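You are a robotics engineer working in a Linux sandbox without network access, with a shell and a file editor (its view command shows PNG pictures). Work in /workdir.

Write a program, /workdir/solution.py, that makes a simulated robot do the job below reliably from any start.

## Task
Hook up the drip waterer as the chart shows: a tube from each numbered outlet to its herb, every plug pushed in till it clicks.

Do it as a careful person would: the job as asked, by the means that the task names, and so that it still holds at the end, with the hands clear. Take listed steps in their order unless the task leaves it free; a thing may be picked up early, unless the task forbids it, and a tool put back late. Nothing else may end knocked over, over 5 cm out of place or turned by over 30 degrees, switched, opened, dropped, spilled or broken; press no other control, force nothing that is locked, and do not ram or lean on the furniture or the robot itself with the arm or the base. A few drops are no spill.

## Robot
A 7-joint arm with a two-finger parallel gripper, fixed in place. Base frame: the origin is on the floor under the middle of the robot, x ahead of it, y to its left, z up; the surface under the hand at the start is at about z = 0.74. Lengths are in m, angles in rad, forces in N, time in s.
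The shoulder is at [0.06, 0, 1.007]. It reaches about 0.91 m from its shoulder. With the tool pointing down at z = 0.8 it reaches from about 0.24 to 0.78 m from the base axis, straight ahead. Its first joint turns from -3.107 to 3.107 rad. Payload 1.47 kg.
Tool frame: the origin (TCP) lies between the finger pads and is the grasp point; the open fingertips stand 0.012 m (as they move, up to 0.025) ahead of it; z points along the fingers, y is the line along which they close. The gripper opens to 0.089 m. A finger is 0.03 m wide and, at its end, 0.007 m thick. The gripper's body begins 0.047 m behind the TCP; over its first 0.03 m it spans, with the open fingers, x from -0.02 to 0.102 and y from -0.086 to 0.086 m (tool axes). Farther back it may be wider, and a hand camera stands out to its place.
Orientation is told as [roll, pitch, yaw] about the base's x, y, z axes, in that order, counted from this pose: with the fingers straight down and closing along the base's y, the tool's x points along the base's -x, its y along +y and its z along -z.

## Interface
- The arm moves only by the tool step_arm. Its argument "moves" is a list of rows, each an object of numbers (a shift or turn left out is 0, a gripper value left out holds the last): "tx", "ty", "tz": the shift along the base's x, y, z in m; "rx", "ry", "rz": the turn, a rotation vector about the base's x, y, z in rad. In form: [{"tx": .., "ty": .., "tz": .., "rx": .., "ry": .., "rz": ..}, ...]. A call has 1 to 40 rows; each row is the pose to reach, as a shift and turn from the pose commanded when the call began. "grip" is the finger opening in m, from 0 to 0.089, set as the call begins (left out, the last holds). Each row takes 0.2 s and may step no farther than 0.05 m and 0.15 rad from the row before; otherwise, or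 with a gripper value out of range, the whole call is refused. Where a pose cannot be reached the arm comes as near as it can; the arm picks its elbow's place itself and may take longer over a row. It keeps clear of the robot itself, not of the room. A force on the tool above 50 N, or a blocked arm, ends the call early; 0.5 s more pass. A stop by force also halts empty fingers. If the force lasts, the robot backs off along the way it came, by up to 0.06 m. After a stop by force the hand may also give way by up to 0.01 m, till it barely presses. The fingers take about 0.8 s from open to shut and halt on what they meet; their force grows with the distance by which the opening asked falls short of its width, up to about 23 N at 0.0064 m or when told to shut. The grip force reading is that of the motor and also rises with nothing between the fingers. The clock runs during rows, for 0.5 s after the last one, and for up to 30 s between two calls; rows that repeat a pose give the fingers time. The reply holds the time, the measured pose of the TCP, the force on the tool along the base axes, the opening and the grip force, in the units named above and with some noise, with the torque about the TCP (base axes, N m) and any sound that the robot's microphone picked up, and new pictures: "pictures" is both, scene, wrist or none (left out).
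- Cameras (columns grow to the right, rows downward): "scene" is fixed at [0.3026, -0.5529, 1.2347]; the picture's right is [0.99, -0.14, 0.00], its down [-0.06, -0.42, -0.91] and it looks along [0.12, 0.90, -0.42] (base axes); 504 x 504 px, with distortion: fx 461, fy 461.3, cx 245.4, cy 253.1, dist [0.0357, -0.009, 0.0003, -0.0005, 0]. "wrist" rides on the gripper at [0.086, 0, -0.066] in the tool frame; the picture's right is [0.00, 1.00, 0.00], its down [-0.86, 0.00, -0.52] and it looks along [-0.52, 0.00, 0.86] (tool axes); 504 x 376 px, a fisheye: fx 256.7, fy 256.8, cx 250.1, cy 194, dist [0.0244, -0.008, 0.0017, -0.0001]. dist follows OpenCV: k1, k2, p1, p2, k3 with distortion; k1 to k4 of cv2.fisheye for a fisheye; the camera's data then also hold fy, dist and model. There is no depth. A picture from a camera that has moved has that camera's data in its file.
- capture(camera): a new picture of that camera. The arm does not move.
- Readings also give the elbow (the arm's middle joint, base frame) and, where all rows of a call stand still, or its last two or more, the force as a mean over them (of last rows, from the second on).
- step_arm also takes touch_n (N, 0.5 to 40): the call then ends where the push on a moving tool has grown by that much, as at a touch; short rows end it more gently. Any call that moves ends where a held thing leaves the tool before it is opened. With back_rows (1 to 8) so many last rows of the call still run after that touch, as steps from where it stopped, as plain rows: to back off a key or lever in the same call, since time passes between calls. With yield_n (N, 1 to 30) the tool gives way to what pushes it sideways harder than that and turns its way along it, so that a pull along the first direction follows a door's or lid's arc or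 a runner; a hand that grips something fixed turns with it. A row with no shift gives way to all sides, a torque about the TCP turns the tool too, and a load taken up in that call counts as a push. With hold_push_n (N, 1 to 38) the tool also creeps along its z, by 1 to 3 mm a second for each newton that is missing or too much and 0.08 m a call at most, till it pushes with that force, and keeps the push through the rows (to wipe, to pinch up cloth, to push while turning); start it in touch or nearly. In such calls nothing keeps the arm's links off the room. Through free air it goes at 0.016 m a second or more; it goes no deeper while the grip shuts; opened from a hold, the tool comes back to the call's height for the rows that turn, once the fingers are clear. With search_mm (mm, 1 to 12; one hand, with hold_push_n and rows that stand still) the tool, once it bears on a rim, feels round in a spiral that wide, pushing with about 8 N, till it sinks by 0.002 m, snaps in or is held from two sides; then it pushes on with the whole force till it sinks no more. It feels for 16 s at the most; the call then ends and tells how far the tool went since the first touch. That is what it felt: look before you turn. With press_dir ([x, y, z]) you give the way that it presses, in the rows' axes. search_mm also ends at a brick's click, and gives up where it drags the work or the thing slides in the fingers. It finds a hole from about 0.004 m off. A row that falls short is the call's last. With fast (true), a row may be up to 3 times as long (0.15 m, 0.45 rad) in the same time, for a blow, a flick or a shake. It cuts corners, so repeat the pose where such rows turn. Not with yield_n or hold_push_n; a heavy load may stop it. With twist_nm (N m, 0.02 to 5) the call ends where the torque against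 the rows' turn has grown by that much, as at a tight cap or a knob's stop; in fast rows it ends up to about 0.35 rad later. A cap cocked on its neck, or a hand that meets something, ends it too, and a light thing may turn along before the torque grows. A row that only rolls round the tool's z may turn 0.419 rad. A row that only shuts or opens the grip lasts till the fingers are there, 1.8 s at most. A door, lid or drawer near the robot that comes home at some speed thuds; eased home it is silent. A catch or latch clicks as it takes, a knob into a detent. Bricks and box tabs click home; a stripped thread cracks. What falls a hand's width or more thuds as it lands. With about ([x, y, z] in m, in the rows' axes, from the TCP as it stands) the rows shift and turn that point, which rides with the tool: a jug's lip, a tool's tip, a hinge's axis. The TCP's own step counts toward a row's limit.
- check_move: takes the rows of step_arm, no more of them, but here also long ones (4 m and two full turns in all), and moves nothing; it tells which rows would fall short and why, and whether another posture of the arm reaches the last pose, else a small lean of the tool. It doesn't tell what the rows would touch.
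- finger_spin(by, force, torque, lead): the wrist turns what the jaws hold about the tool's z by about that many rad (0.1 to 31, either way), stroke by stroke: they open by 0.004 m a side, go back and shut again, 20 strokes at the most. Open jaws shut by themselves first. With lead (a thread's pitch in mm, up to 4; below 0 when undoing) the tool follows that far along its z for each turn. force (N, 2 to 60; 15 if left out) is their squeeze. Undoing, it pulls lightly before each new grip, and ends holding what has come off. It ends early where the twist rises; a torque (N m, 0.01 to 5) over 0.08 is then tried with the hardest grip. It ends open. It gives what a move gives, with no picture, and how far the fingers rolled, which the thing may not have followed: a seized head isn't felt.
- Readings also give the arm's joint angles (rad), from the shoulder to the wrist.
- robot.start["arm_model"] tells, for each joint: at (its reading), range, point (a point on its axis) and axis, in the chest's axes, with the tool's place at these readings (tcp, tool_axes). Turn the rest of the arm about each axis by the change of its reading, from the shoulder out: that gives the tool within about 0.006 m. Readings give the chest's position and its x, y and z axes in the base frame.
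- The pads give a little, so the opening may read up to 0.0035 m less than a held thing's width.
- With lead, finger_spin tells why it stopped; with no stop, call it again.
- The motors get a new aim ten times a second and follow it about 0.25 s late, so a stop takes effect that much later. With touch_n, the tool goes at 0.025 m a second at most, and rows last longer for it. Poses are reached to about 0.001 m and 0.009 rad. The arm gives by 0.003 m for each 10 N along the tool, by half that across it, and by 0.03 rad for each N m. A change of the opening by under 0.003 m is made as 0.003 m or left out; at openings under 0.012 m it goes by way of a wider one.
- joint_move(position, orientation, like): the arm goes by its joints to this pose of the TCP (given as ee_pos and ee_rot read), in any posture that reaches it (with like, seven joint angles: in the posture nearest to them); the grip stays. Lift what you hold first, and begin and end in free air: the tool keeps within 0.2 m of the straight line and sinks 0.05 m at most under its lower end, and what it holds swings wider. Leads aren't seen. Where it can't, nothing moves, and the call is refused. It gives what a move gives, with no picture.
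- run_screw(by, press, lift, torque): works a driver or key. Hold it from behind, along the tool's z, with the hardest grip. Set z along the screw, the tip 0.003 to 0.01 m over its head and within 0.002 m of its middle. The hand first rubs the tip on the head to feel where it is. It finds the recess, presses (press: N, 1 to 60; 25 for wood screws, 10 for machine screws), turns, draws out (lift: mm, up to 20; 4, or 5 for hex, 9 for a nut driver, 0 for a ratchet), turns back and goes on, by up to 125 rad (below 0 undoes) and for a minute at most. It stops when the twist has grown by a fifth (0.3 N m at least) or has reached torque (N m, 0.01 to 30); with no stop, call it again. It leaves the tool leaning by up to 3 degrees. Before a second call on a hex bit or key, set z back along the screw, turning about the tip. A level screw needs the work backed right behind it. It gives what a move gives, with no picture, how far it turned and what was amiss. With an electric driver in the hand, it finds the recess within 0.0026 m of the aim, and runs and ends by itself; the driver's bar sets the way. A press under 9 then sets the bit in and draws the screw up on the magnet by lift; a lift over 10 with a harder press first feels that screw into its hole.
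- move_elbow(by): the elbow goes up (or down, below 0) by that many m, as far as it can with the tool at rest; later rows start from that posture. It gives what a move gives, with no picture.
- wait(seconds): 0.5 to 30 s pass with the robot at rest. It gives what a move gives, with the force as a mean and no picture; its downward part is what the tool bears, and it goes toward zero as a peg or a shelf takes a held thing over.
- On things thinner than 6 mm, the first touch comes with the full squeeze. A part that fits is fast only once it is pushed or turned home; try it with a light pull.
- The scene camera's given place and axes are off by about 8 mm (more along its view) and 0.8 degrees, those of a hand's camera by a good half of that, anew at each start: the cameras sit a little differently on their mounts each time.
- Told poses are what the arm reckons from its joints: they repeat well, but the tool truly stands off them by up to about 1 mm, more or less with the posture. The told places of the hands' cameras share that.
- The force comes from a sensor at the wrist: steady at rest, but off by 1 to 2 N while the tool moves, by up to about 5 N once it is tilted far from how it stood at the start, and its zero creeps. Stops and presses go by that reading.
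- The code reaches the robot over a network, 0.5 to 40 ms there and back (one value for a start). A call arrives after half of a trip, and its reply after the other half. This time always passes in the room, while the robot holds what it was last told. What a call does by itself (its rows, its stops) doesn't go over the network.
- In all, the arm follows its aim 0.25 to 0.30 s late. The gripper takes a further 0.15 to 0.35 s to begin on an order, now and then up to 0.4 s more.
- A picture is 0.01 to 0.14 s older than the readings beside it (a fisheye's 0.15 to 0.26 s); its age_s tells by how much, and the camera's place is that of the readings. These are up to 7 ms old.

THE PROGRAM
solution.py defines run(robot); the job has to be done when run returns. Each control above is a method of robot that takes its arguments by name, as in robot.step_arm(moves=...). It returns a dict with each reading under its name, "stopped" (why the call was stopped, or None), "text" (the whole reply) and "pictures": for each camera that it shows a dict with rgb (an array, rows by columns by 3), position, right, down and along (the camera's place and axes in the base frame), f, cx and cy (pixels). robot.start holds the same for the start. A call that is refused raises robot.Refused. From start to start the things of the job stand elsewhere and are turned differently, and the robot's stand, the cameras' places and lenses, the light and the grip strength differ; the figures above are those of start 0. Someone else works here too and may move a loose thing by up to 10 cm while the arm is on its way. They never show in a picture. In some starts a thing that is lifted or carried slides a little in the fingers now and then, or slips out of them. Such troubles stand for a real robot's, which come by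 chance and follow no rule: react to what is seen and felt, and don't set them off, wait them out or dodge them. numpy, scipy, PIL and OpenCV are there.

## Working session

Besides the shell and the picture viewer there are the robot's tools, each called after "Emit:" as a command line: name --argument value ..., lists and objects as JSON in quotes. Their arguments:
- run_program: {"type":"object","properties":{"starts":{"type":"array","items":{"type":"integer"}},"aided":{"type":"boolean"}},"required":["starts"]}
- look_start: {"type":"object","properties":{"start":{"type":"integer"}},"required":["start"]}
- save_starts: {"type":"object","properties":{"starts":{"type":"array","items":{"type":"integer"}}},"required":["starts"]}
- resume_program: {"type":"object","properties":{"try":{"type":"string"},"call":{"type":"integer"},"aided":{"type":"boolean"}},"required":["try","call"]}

Start 0 reads:
clock: 0.0
ee_pos: [0.3612, 0.393, 1.0977]
ee_rot: [0.0, 0.0, 0.0]
wrist_force: [0.0, 0.0, 0.0]
moment: [0.0, 0.0, 0.0]
opening: 0.0888
finger_force: 0.1
joint angles: [0.902, 0.065, 0.014, 1.59, 0.0, 1.487, -2.224]
elbow: [0.1041, 0.0571, 1.2958]
chest position: [-0.0002, 0.0001, 1.007]
chest axes: [[1.0, 0.0004, 0.0], [-0.0004, 1.0, 0.0], [0.0, 0.0, 1.0]]
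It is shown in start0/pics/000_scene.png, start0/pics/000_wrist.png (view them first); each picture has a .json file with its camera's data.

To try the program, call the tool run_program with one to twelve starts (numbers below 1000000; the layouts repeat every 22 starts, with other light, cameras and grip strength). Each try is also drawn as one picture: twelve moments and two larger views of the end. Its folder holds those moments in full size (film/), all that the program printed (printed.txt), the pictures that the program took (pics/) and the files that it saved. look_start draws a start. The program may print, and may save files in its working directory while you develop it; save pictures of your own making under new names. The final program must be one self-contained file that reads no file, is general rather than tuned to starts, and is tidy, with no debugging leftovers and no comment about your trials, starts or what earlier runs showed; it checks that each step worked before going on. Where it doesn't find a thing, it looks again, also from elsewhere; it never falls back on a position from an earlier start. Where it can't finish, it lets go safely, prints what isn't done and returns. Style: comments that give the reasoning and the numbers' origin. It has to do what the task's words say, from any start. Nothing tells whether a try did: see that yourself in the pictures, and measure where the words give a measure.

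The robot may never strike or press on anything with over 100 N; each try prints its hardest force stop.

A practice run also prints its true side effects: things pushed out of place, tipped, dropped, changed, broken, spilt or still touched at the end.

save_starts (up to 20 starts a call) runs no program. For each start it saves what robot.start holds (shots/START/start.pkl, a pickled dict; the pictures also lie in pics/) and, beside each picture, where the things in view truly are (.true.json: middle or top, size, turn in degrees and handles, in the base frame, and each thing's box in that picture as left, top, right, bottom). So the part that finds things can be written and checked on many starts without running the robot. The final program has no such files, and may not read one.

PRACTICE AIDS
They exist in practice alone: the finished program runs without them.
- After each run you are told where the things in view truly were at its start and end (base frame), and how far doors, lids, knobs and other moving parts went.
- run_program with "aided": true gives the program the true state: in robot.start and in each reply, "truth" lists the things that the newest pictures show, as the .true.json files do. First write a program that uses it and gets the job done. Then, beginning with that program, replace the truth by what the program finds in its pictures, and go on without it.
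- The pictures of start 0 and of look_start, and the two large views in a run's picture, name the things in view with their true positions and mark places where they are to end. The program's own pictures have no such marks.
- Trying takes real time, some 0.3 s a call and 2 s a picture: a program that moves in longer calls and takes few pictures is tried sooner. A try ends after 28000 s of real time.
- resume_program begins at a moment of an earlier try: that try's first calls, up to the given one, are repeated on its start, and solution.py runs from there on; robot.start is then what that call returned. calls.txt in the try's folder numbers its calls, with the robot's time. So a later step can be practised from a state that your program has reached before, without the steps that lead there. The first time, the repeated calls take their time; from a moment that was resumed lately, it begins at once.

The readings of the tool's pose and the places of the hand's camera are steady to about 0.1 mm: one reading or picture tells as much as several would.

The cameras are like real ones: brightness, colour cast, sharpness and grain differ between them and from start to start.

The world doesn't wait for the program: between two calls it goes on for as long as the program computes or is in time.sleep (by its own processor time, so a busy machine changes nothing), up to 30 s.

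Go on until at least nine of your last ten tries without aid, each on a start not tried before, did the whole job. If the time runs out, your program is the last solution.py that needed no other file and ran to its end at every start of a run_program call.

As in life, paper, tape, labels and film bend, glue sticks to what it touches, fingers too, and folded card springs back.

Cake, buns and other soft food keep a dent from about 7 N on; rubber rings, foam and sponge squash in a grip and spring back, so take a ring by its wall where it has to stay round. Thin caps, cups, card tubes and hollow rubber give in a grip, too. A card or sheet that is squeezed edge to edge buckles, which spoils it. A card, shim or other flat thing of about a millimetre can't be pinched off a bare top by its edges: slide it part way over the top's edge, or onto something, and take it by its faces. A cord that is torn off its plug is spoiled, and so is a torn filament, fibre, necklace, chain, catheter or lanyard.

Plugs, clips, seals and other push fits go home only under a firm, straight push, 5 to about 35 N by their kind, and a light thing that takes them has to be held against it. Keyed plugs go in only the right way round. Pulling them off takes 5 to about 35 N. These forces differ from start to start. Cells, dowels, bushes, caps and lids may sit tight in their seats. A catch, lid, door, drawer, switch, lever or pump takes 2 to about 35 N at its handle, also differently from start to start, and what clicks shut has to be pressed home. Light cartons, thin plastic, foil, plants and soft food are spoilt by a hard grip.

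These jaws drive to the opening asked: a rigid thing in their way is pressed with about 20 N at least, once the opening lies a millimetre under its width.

```bash
cd /workdir; ls -laR . | head -50; cat start0/pics/*.json
```

```text
.:
total 16
drwxr-xr-x  4 agent agent 4096 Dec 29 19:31 .
drwxr-xr-x 22 root  root  4096 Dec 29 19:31 ..
drwxr-xr-x  2 agent agent 4096 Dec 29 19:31 pics
drwxr-xr-x  3 agent agent 4096 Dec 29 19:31 start0

./pics:
total 8
drwxr-xr-x 2 agent agent 4096 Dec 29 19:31 .
drwxr-xr-x 4 agent agent 4096 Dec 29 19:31 ..

./start0:
total 12
drwxr-xr-x 3 agent agent 4096 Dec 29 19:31 .
drwxr-xr-x 4 agent agent 4096 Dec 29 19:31 ..
drwxr-xr-x 2 agent agent 4096 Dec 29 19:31 pics

./start0/pics:
total 772
drwxr-xr-x 2 agent agent   4096 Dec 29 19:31 .
drwxr-xr-x 3 agent agent   4096 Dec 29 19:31 ..
-rw-r--r-- 1 agent agent    277 Jan  1  1970 000_scene.json
-rw-r--r-- 1 agent agent 446224 Jan  1  1970 000_scene.png
-rw-r--r-- 1 agent agent    271 Jan  1  1970 000_wrist.json
-rw-r--r-- 1 agent agent 323628 Jan  1  1970 000_wrist.png
{"position": [0.3026, -0.5529, 1.2347], "right": [0.9907, -0.1358, 0.0], "down": [-0.0569, -0.4152, -0.9079], "along": [0.1233, 0.8995, -0.4191], "f": 461.0, "cx": 245.4, "cy": 253.1, "fy": 461.3, "dist": [0.0357, -0.009, 0.0003, -0.0005, 0], "model": "radial", "age_s": 0.112}{"position": [0.2737, 0.3933, 1.1636], "right": [0.0003, 1.0, -0.0017], "down": [0.8562, 0.0006, 0.5167], "along": [0.5167, -0.0016, -0.8562], "f": 256.7, "cx": 250.1, "cy": 194.0, "fy": 256.8, "dist": [0.0244, -0.008, 0.0017, -0.0001], "model": "fisheye", "age_s": 0.23}
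```

View /workdir/start0/pics/000_scene.png

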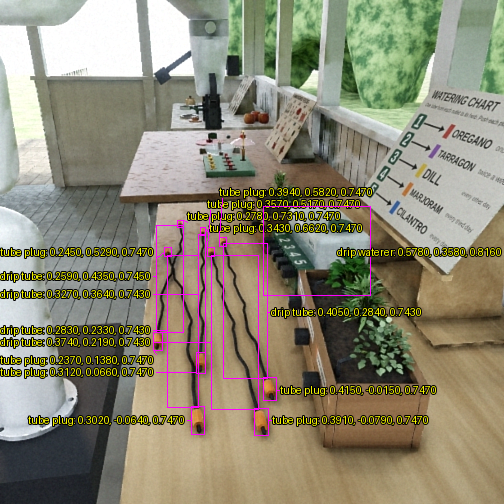

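View /workdir/start0/pics/000_wrist.png

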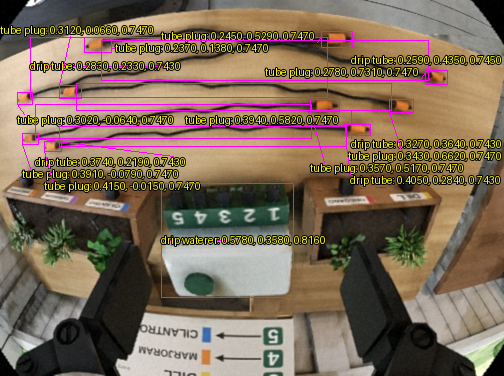

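Emit:
save_starts --starts '[0,1,2,3,4,5,6,7,8,9,10,11,12,13,14,15,16,17,18,19]'

```text
shots/0: start.pkl, pics/000_scene.true.json, pics/000_wrist.true.json
shots/1: start.pkl, pics/000_scene.true.json, pics/000_wrist.true.json
shots/2: start.pkl, pics/000_scene.true.json, pics/000_wrist.true.json
shots/3: start.pkl, pics/000_scene.true.json, pics/000_wrist.true.json
shots/4: start.pkl, pics/000_scene.true.json, pics/000_wrist.true.json
shots/5: start.pkl, pics/000_scene.true.json, pics/000_wrist.true.json
shots/6: start.pkl, pics/000_scene.true.json, pics/000_wrist.true.json
shots/7: start.pkl, pics/000_scene.true.json, pics/000_wrist.true.json
shots/8: start.pkl, pics/000_scene.true.json, pics/000_wrist.true.json
shots/9: start.pkl, pics/000_scene.true.json, pics/000_wrist.true.json
shots/10: start.pkl, pics/000_scene.true.json, pics/000_wrist.true.json
shots/11: start.pkl, pics/000_scene.true.json, pics/000_wrist.true.json
shots/12: start.pkl, pics/000_scene.true.json, pics/000_wrist.true.json
shots/13: start.pkl, pics/000_scene.true.json, pics/000_wrist.true.json
shots/14: start.pkl, pics/000_scene.true.json, pics/000_wrist.true.json
shots/15: start.pkl, pics/000_scene.true.json, pics/000_wrist.true.json
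shots/16: start.pkl, pics/000_scene.true.json, pics/000_wrist.true.json
shots/17: start.pkl, pics/000_scene.true.json, pics/000_wrist.true.json
shots/18: start.pkl, pics/000_scene.true.json, pics/000_wrist.true.json
shots/19: start.pkl, pics/000_scene.true.json, pics/000_wrist.true.json
```

```bash
cd /workdir; ls -R shots | head -30; cat shots/0/pics/*true.json; nproc; free -g; python3 -c "import cv2, scipy, numpy, PIL; print(cv2.__version__, scipy.__version__, numpy.__version__, PIL.__version__)"; pip list 2>/dev/null; fc-list | head -30
```

```text
shots:
0
1
10
11
12
13
14
15
16
17
18
19
2
3
4
5
6
7
8
9

shots/0:
pics
start.pkl

shots/0/pics:
000_scene.json
000_scene.png
000_scene.true.json
{"time_s": 0.0, "things": [{"name": "drip tube", "centre": [0.283, 0.233, 0.743], "corners": [[0.248, 0.507, 0.747], [0.301, -0.043, 0.747], [0.301, -0.043, 0.747], [0.248, 0.507, 0.747]], "top_z": 0.747, "box": [167, 255, 198, 407]}, {"name": "tube plug", "centre": [0.245, 0.529, 0.747], "size": [0.015, 0.015, 0.047], "yaw": 9.0, "tilt": 90, "foot_top_z": [0.74, 0.755], "box": [164, 247, 171, 256]}, {"name": "tube plug", "centre": [0.302, -0.064, 0.747], "size": [0.015, 0.015, 0.047], "yaw": -176.0, "tilt": 90, "foot_top_z": [0.74, 0.755], "box": [191, 406, 204, 434]}, {"name": "drip tube", "centre": [0.259, 0.435, 0.745], "corners": [[0.237, 0.159, 0.747], [0.237, 0.159, 0.747], [0.279, 0.71, 0.747], [0.279, 0.71, 0.747]], "top_z": 0.749, "box": [156, 225, 183, 332]}, {"name": "tube plug", "centre": [0.278, 0.731, 0.747], "size": [0.015, 0.015, 0.047], "yaw": 3.0, "tilt": 90, "foot_top_z": [0.738, 0.756], "box": [177, 220, 183, 227]}, {"name": "tube plug", "centre": [0.237, 0.138, 0.747], "size": [0.015, 0.015, 0.047], "yaw": -180.0, "tilt": 90, "foot_top_z": [0.738, 0.756], "box":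 [153, 332, 162, 350]}, {"name": "drip tube", "centre": [0.327, 0.364, 0.743], "corners": [[0.313, 0.088, 0.747], [0.313, 0.088, 0.747], [0.342, 0.641, 0.747], [0.342, 0.641, 0.747]], "top_z": 0.747, "box": [198, 234, 205, 352]}, {"name": "tube plug", "centre": [0.343, 0.662, 0.747], "size": [0.015, 0.015, 0.047], "yaw": -3.0, "tilt": 90, "foot_top_z": [0.74, 0.755], "box": [200, 227, 205, 235]}, {"name": "tube plug", "centre": [0.312, 0.066, 0.747], "size": [0.015, 0.015, 0.047], "yaw": 177.0, "tilt": 90, "foot_top_z": [0.74, 0.755], "box": [196, 352, 205, 373]}, {"name": "drip tube", "centre": [0.374, 0.219, 0.743], "corners": [[0.358, 0.495, 0.747], [0.39, -0.058, 0.747], [0.39, -0.058, 0.747], [0.358, 0.495, 0.747]], "top_z": 0.747, "box": [211, 255, 258, 409]}, {"name": "tube plug", "centre": [0.357, 0.517, 0.747], "size": [0.015, 0.015, 0.047], "yaw": 3.0, "tilt": 90, "foot_top_z": [0.74, 0.755], "box": [207, 247, 214, 256]}, {"name": "tube plug", "centre": [0.391, -0.079, 0.747], "size": [0.015, 0.015, 0.047], "yaw": -176.0, "tilt": 90, "foot_top_z": [0.74, 0.755], "box": [254, 408, 268, 435]}, {"name": "drip tube", "centre": [0.405, 0.284, 0.743], "corners": [[0.395, 0.561, 0.747], [0.415, 0.007, 0.747], [0.415, 0.007, 0.747], [0.395, 0.561, 0.747]], "top_z": 0.747, "box": [223, 243, 267, 378]}, {"name": "tube plug", "centre": [0.394, 0.582, 0.747], "size": [0.015, 0.015, 0.047], "yaw": 2.0, "tilt": 90, "foot_top_z": [0.74, 0.755], "box": [219, 237, 226, 246]}, {"name": "tube plug", "centre": [0.415, -0.015, 0.747], "size": [0.015, 0.015, 0.047], "yaw": -177.0, "tilt": 90, "foot_top_z": [0.74, 0.755], "box": [263, 377, 276, 400]}, {"name": "drip waterer", "centre": [0.578, 0.358, 0.816], "size": [0.21, 0.184, 0.152], "yaw": -86.0, "tilt": 0, "foot_top_z": [0.74,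 0.892], "box": [263, 206, 370, 295]}]}{"time_s": 0.0, "things": [{"name": "drip tube", "centre": [0.283, 0.233, 0.743], "corners": [[0.248, 0.507, 0.747], [0.301, -0.043, 0.747], [0.301, -0.043, 0.747], [0.248, 0.507, 0.747]], "top_z": 0.747, "box": [30, 37, 327, 97]}, {"name": "tube plug", "centre": [0.245, 0.529, 0.747], "size": [0.015, 0.015, 0.047], "yaw": 9.0, "tilt": 90, "foot_top_z": [0.74, 0.755], "box": [321, 31, 352, 47]}, {"name": "tube plug", "centre": [0.302, -0.064, 0.747], "size": [0.015, 0.015, 0.047], "yaw": -176.0, "tilt": 90, "foot_top_z": [0.74, 0.755], "box": [17, 92, 32, 104]}, {"name": "drip tube", "centre": [0.259, 0.435, 0.745], "corners": [[0.237, 0.159, 0.747], [0.237, 0.159, 0.747], [0.279, 0.71, 0.747], [0.279, 0.71, 0.747]], "top_z": 0.749, "box": [101, 40, 428, 80]}, {"name": "tube plug", "centre": [0.278, 0.731, 0.747], "size": [0.015, 0.015, 0.047], "yaw": 3.0, "tilt": 90, "foot_top_z": [0.738, 0.756], "box": [425, 70, 447, 84]}, {"name": "tube plug", "centre": [0.237, 0.138, 0.747], "size": [0.015, 0.015, 0.047], "yaw": -180.0, "tilt": 90, "foot_top_z": [0.738, 0.756], "box": [84, 37, 111, 52]}, {"name": "drip tube", "centre": [0.327, 0.364, 0.743], "corners": [[0.313, 0.088, 0.747], [0.313, 0.088, 0.747], [0.342, 0.641, 0.747], [0.342, 0.641, 0.747]], "top_z": 0.747, "box": [76, 83, 391, 110]}, {"name": "tube plug", "centre": [0.343, 0.662, 0.747], "size": [0.015, 0.015, 0.047], "yaw": -3.0, "tilt": 90, "foot_top_z": [0.74, 0.755], "box": [389, 99, 413, 112]}, {"name": "tube plug", "centre": [0.312, 0.066, 0.747], "size": [0.015, 0.015, 0.047], "yaw": 177.0, "tilt": 90, "foot_top_z": [0.74, 0.755], "box": [59, 85, 81, 98]}, {"name": "drip tube", "centre": [0.374, 0.219, 0.743], "corners": [[0.358, 0.495, 0.747], [0.39, -0.058, 0.747],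 [0.39, -0.058, 0.747], [0.358, 0.495, 0.747]], "top_z": 0.747, "box": [35, 104, 311, 138]}, {"name": "tube plug", "centre": [0.357, 0.517, 0.747], "size": [0.015, 0.015, 0.047], "yaw": 3.0, "tilt": 90, "foot_top_z": [0.74, 0.755], "box": [310, 99, 339, 111]}, {"name": "tube plug", "centre": [0.391, -0.079, 0.747], "size": [0.015, 0.015, 0.047], "yaw": -176.0, "tilt": 90, "foot_top_z": [0.74, 0.755], "box": [22, 133, 38, 144]}, {"name": "drip tube", "centre": [0.405, 0.284, 0.743], "corners": [[0.395, 0.561, 0.747], [0.415, 0.007, 0.747], [0.415, 0.007, 0.747], [0.395, 0.561, 0.747]], "top_z": 0.747, "box": [59, 126, 346, 146]}, {"name": "tube plug", "centre": [0.394, 0.582, 0.747], "size": [0.015, 0.015, 0.047], "yaw": 2.0, "tilt": 90, "foot_top_z": [0.74, 0.755], "box": [345, 124, 370, 135]}, {"name": "tube plug", "centre": [0.415, -0.015, 0.747], "size": [0.015, 0.015, 0.047], "yaw": -177.0, "tilt": 90, "foot_top_z": [0.74, 0.755], "box": [44, 141, 61, 151]}, {"name": "drip waterer", "centre": [0.578, 0.358, 0.816], "size": [0.21, 0.184, 0.152], "yaw": -86.0, "tilt": 0, "foot_top_z": [0.74, 0.892], "box": [161, 183, 293, 297]}]}2
               total        used        free      shared  buff/cache   available
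Mem:               3           0           3           0           0           3
Swap:              0           0           0
4.12.0 1.16.1 2.3.5 12.3.0bash: fc-list: command not found
```

Emit:
save_starts --starts '[20,21,22,23,24,25,44,45]'

```text
shots/20: start.pkl, pics/000_scene.true.json, pics/000_wrist.true.json
shots/21: start.pkl, pics/000_scene.true.json, pics/000_wrist.true.json
shots/22: start.pkl, pics/000_scene.true.json, pics/000_wrist.true.json
shots/23: start.pkl, pics/000_scene.true.json, pics/000_wrist.true.json
shots/24: start.pkl, pics/000_scene.true.json, pics/000_wrist.true.json
shots/25: start.pkl, pics/000_scene.true.json, pics/000_wrist.true.json
shots/44: start.pkl, pics/000_scene.true.json, pics/000_wrist.true.json
shots/45: start.pkl, pics/000_scene.true.json, pics/000_wrist.true.json
```

```bash
cd /workdir; mkdir -p v; cat > mont.py <<'E'
import sys,cv2,numpy as np
def mont(files,cols,out,scale=1,labels=None):
    ims=[cv2.imread(f) if isinstance(f,str) else f for f in files]
    ims=[cv2.resize(i,None,fx=scale,fy=scale,interpolation=cv2.INTER_CUBIC if scale>1 else cv2.INTER_AREA) for i in ims]
    h=max(i.shape[0] for i in ims);w=max(i.shape[1] for i in ims)
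    rows=(len(ims)+cols-1)//cols
    M=np.zeros((rows*h,cols*w,3),np.uint8)
    for k,i in enumerate(ims):
        i=i.copy()
        if labels: cv2.putText(i,str(labels[k]),(3,14),0,0.5,(255,0,255),1)
        M[k//cols*h:k//cols*h+i.shape[0],k%cols*w:k%cols*w+i.shape[1]]=i
    cv2.imwrite(out,M)
if __name__=='__main__':
    mont(sys.argv[4:],int(sys.argv[2]),sys.argv[1],float(sys.argv[3]),[f.split('/')[-1] for f in sys.argv[4:]])
E
python3 -c "
from mont import *
mont([f'shots/{i}/pics/000_scene.png' for i in range(0,12)],4,'v/s1.png',labels=range(0,12))
mont([f'shots/{i}/pics/000_scene.png' for i in range(12,24)],4,'v/s2.png',labels=range(12,24))
mont([f'shots/{i}/pics/000_wrist.png' for i in range(0,12)],4,'v/w1.png',labels=range(0,12))
mont([f'shots/{i}/pics/000_wrist.png' for i in range(12,24)],4,'v/w2.png',labels=range(12,24))
"
```

```text
(no output)
```

View /workdir/v/s1.png

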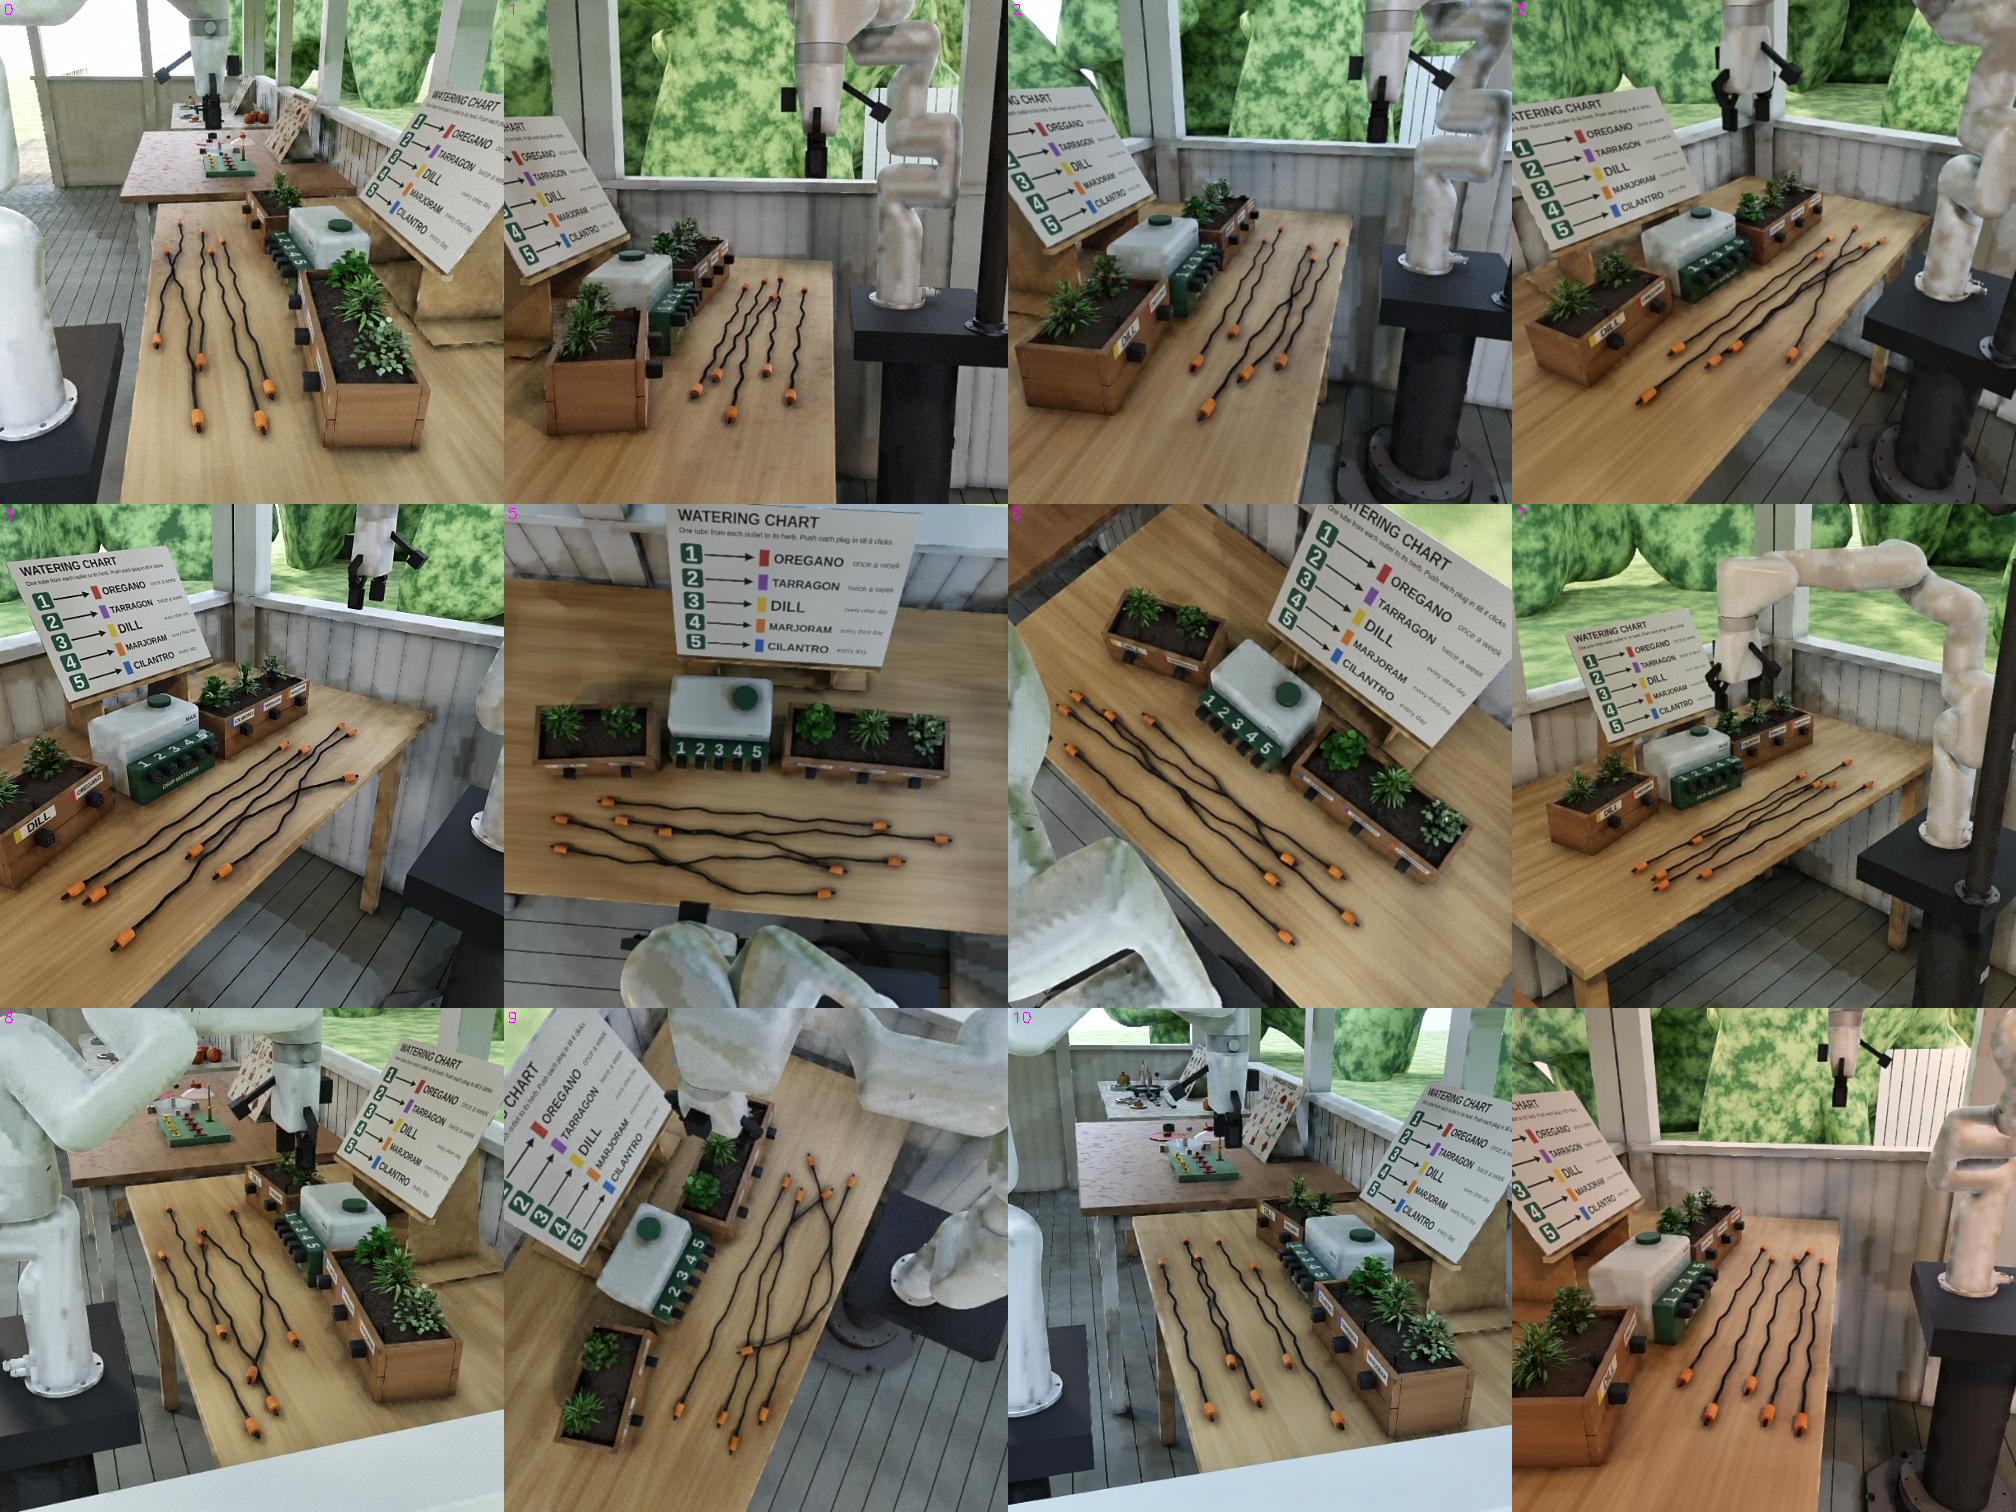

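View /workdir/v/w1.png

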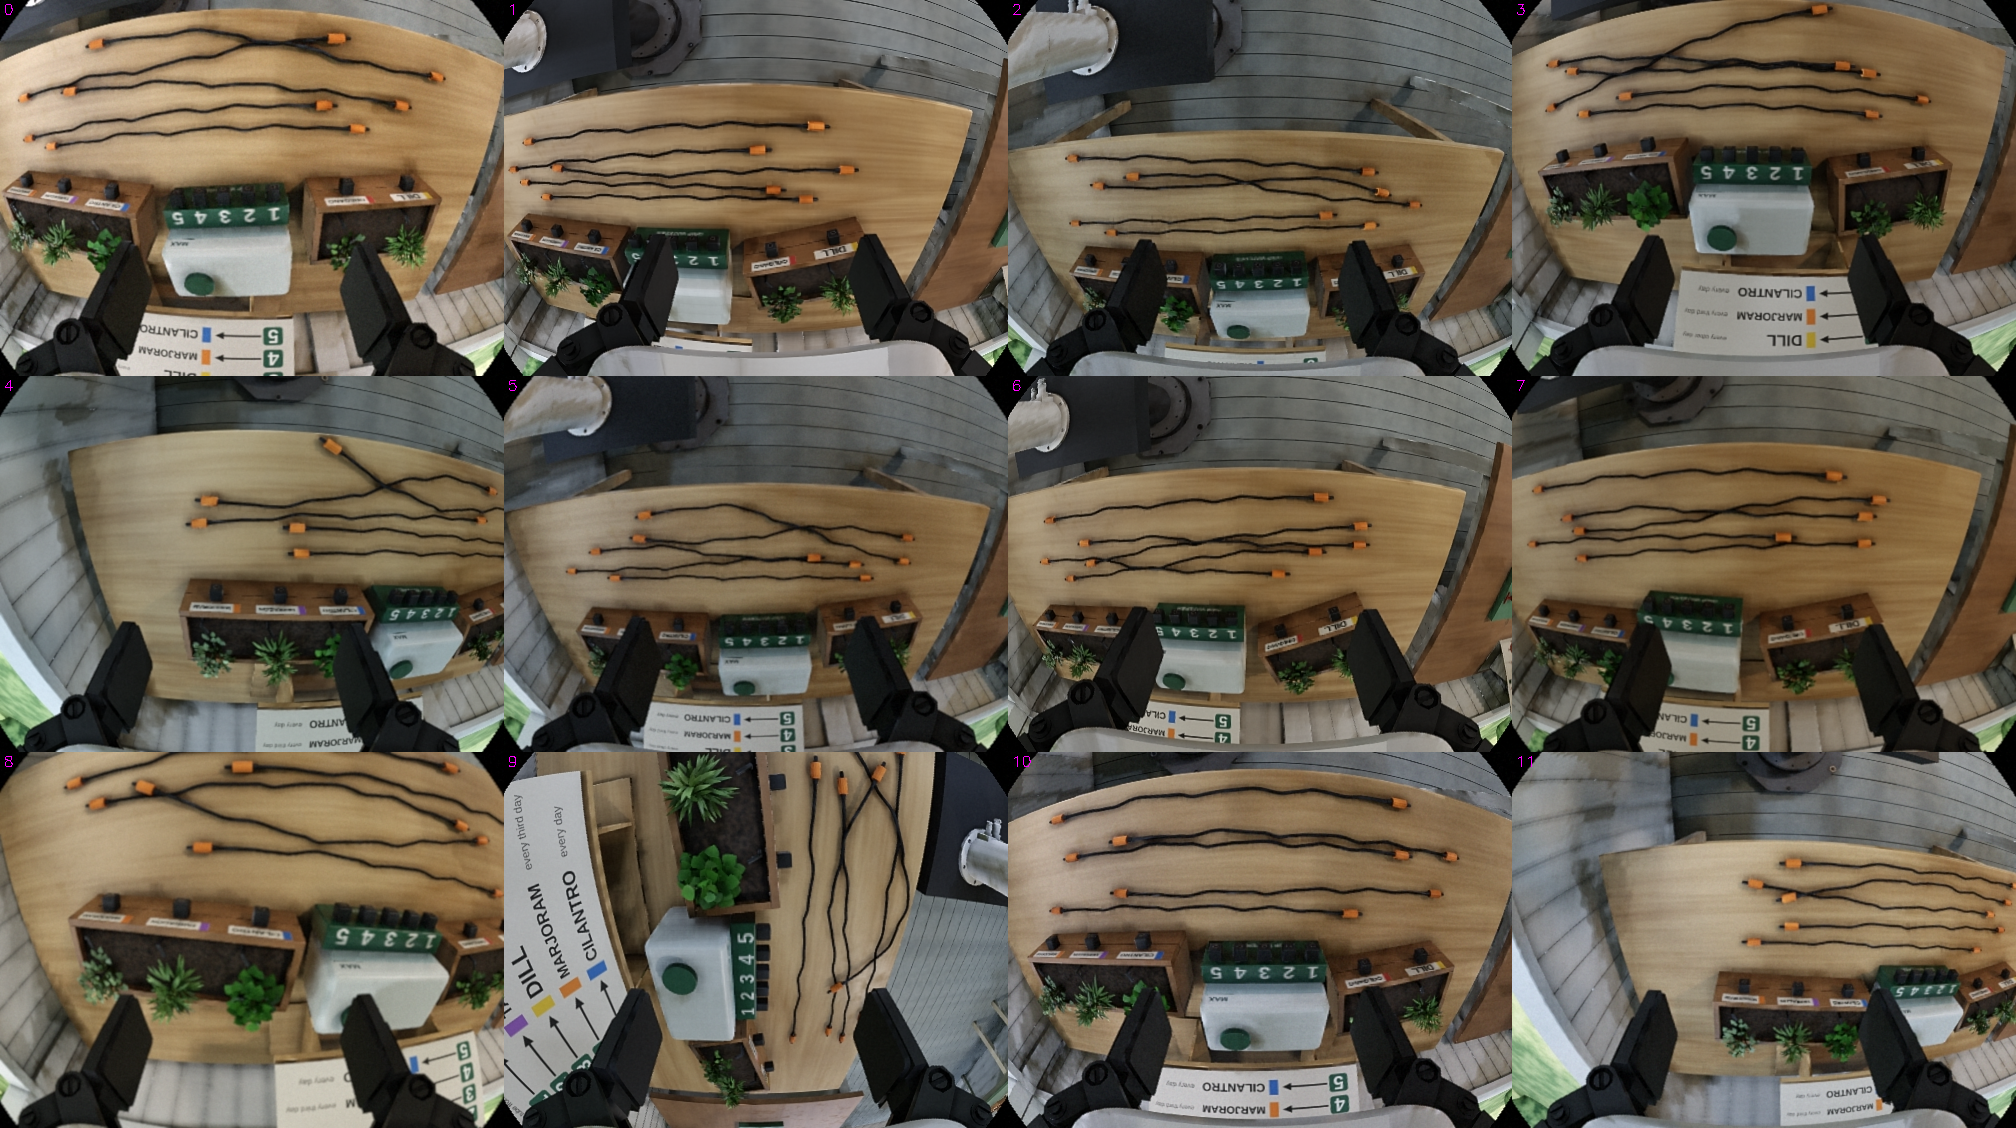

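View /workdir/v/s2.png

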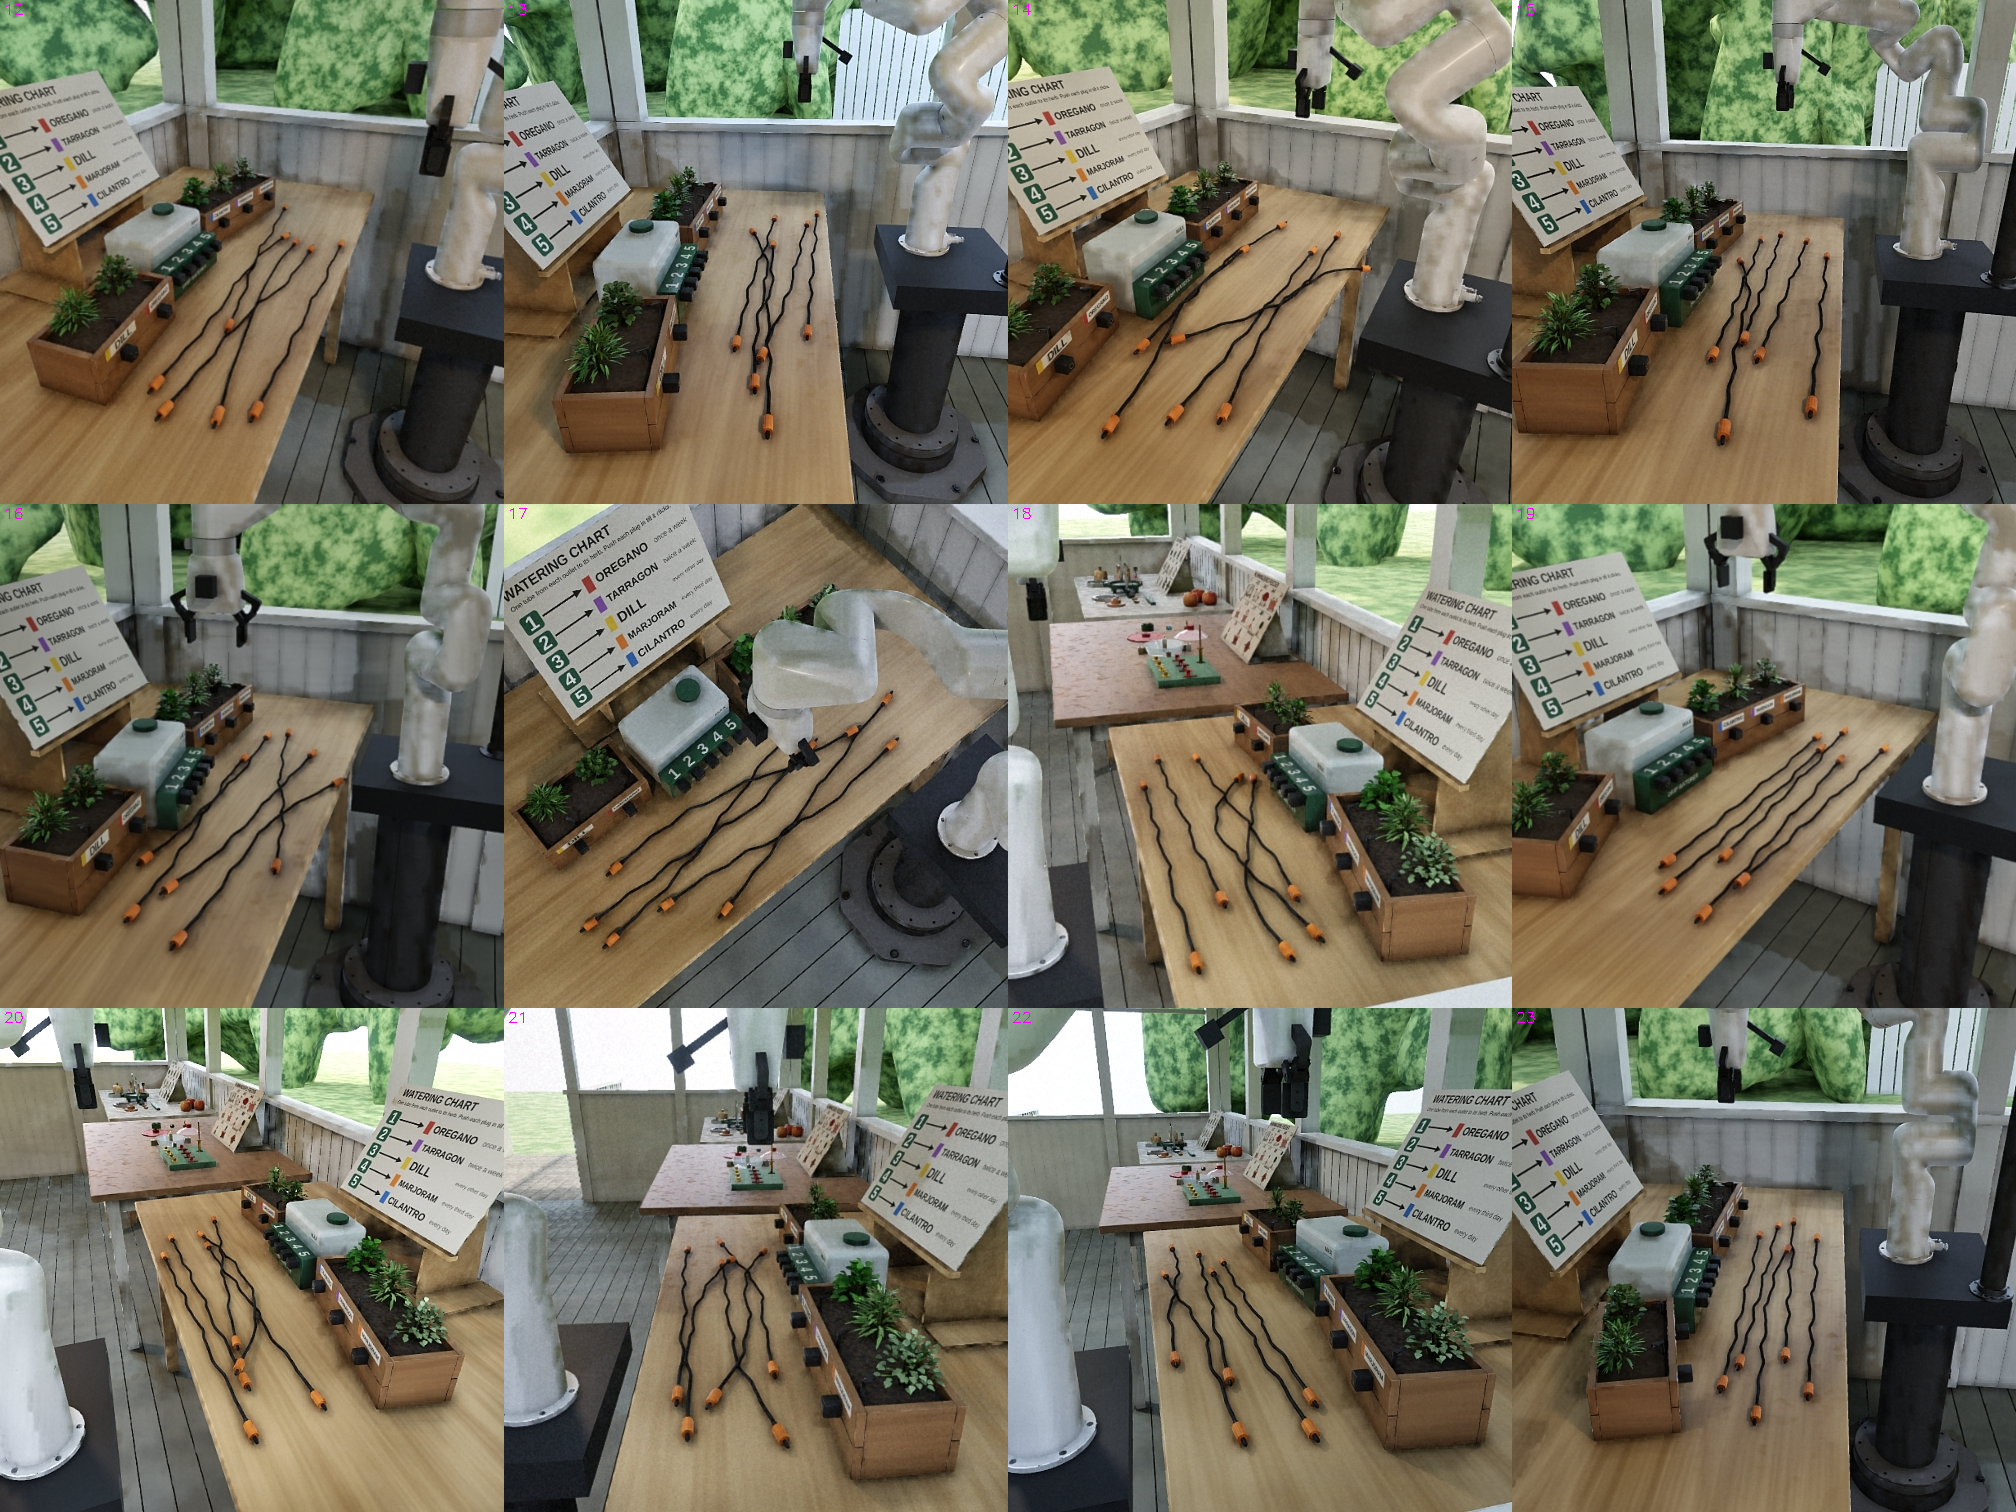

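View /workdir/v/w2.png

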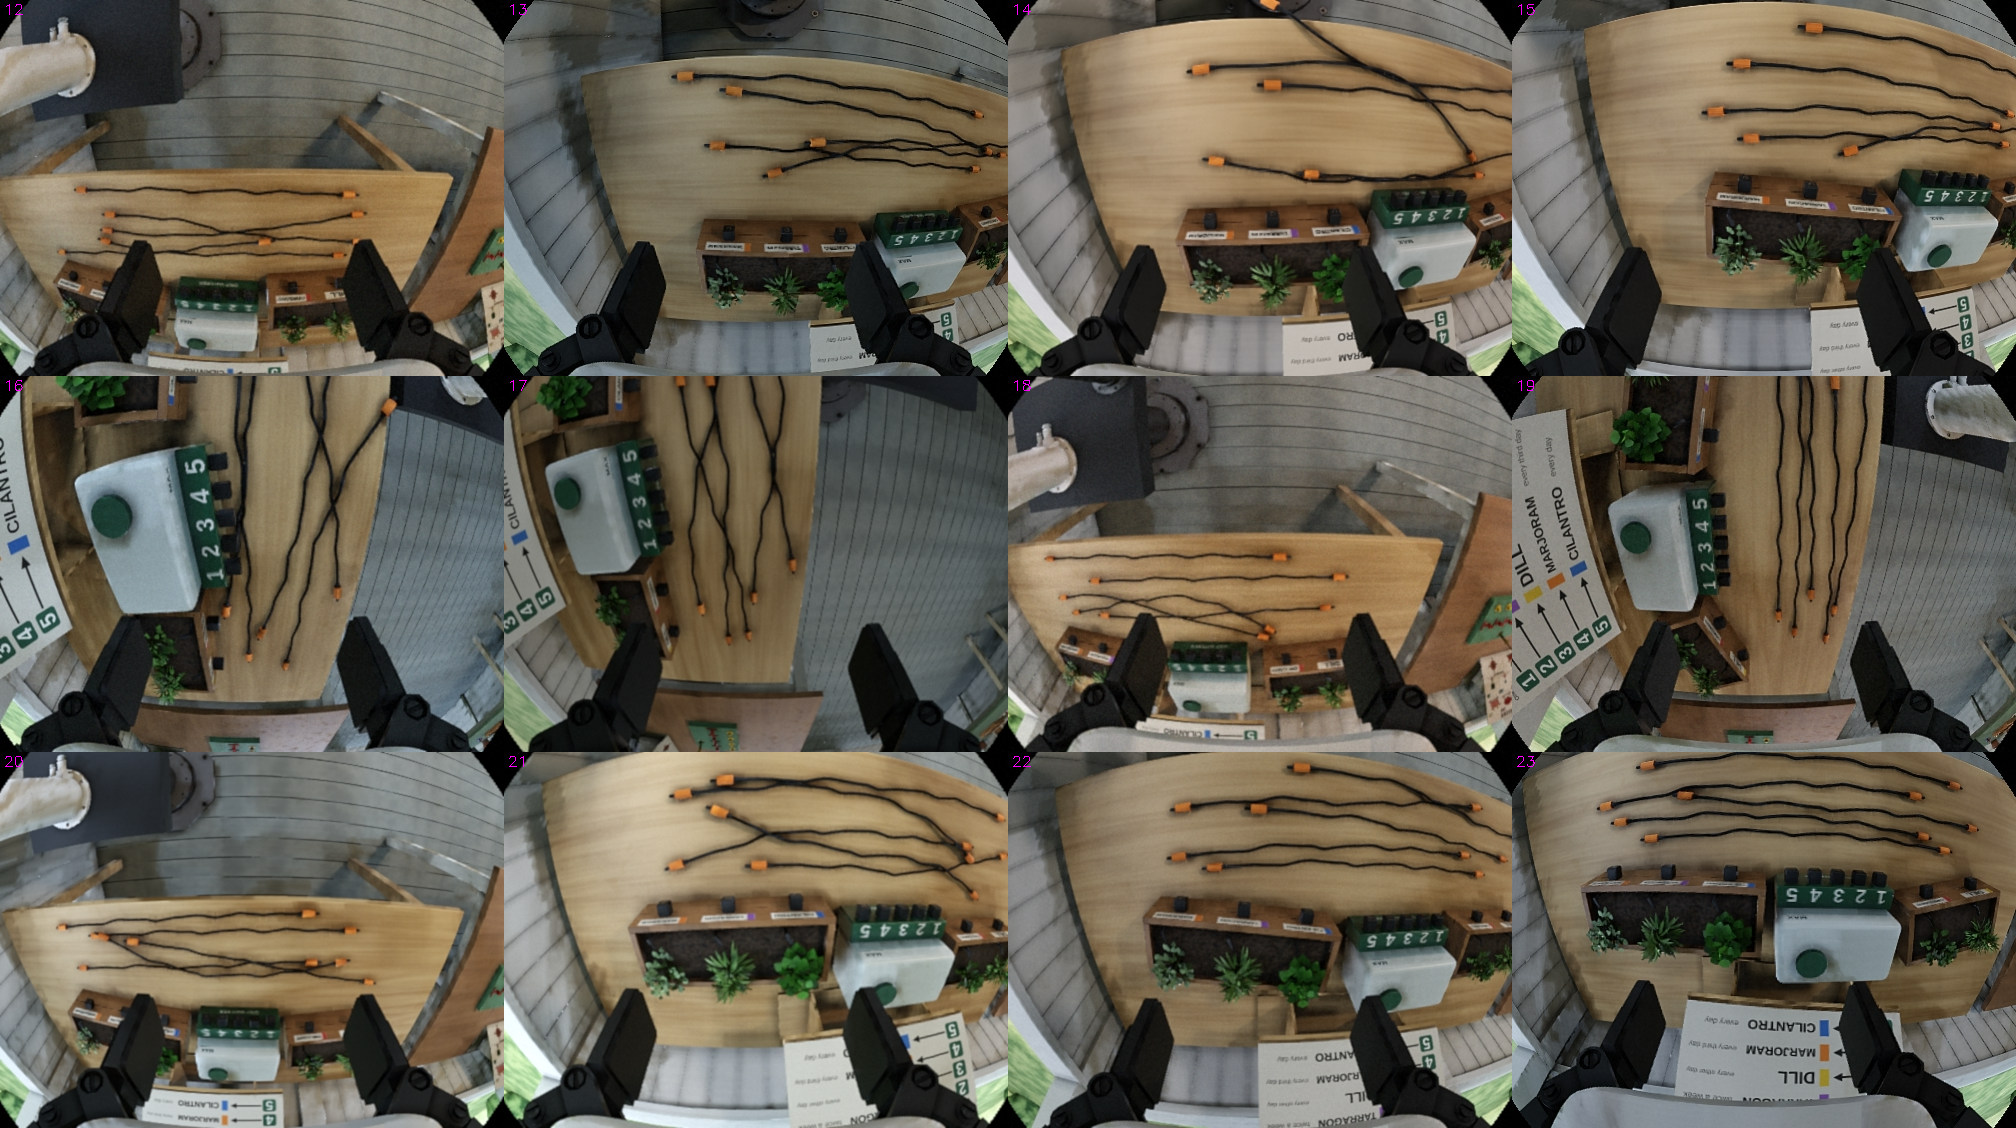

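```bash
cd /workdir; python3 -c "
import pickle,json,numpy as np
for s in list(range(26))+[44,45]:
    d=pickle.load(open(f'shots/{s}/start.pkl','rb'))
    th={}
    for c in ('scene','wrist'):
        for t in json.load(open(f'shots/{s}/pics/000_{c}.true.json'))['things']:
            th[(t['name'],tuple(t['centre']))]=t
    w=[t for t in th.values() if t['name']=='drip waterer'][0]
    P=np.array([t['centre'] for t in th.values() if t['name']=='tube plug'])
    print(s,d['ee_pos'],d['ee_rot'],'W',w['centre'],w['yaw'],w['foot_top_z'],len(P),P.min(0),P.max(0),np.round(np.linalg.norm(P[:,:2]-[.06,0],axis=1)[[0]].min(),2), set(t['name'] for t in th.values())-{'tube plug','drip tube','drip waterer'}, d['chest position'],d['pictures']['wrist']['f'])
"
```

```text
0 [0.3612, 0.393, 1.0977] [0.0, 0.0, 0.0] W [0.578, 0.358, 0.816] -86.0 [0.74, 0.892] 10 [ 0.237 -0.079  0.747] [0.415 0.731 0.747] 0.56 set() [-0.0002, 0.0001, 1.007] 256.7Traceback (most recent call last):
  File "<string>", line 9, in <module>
    w=[t for t in th.values() if t['name']=='drip waterer'][0]
      ~~~~~~~~~~~~~~~~~~~~~~~~~~~~~~~~~~~~~~~~~~~~~~~~~~~~~^^^
IndexError: list index out of range
```

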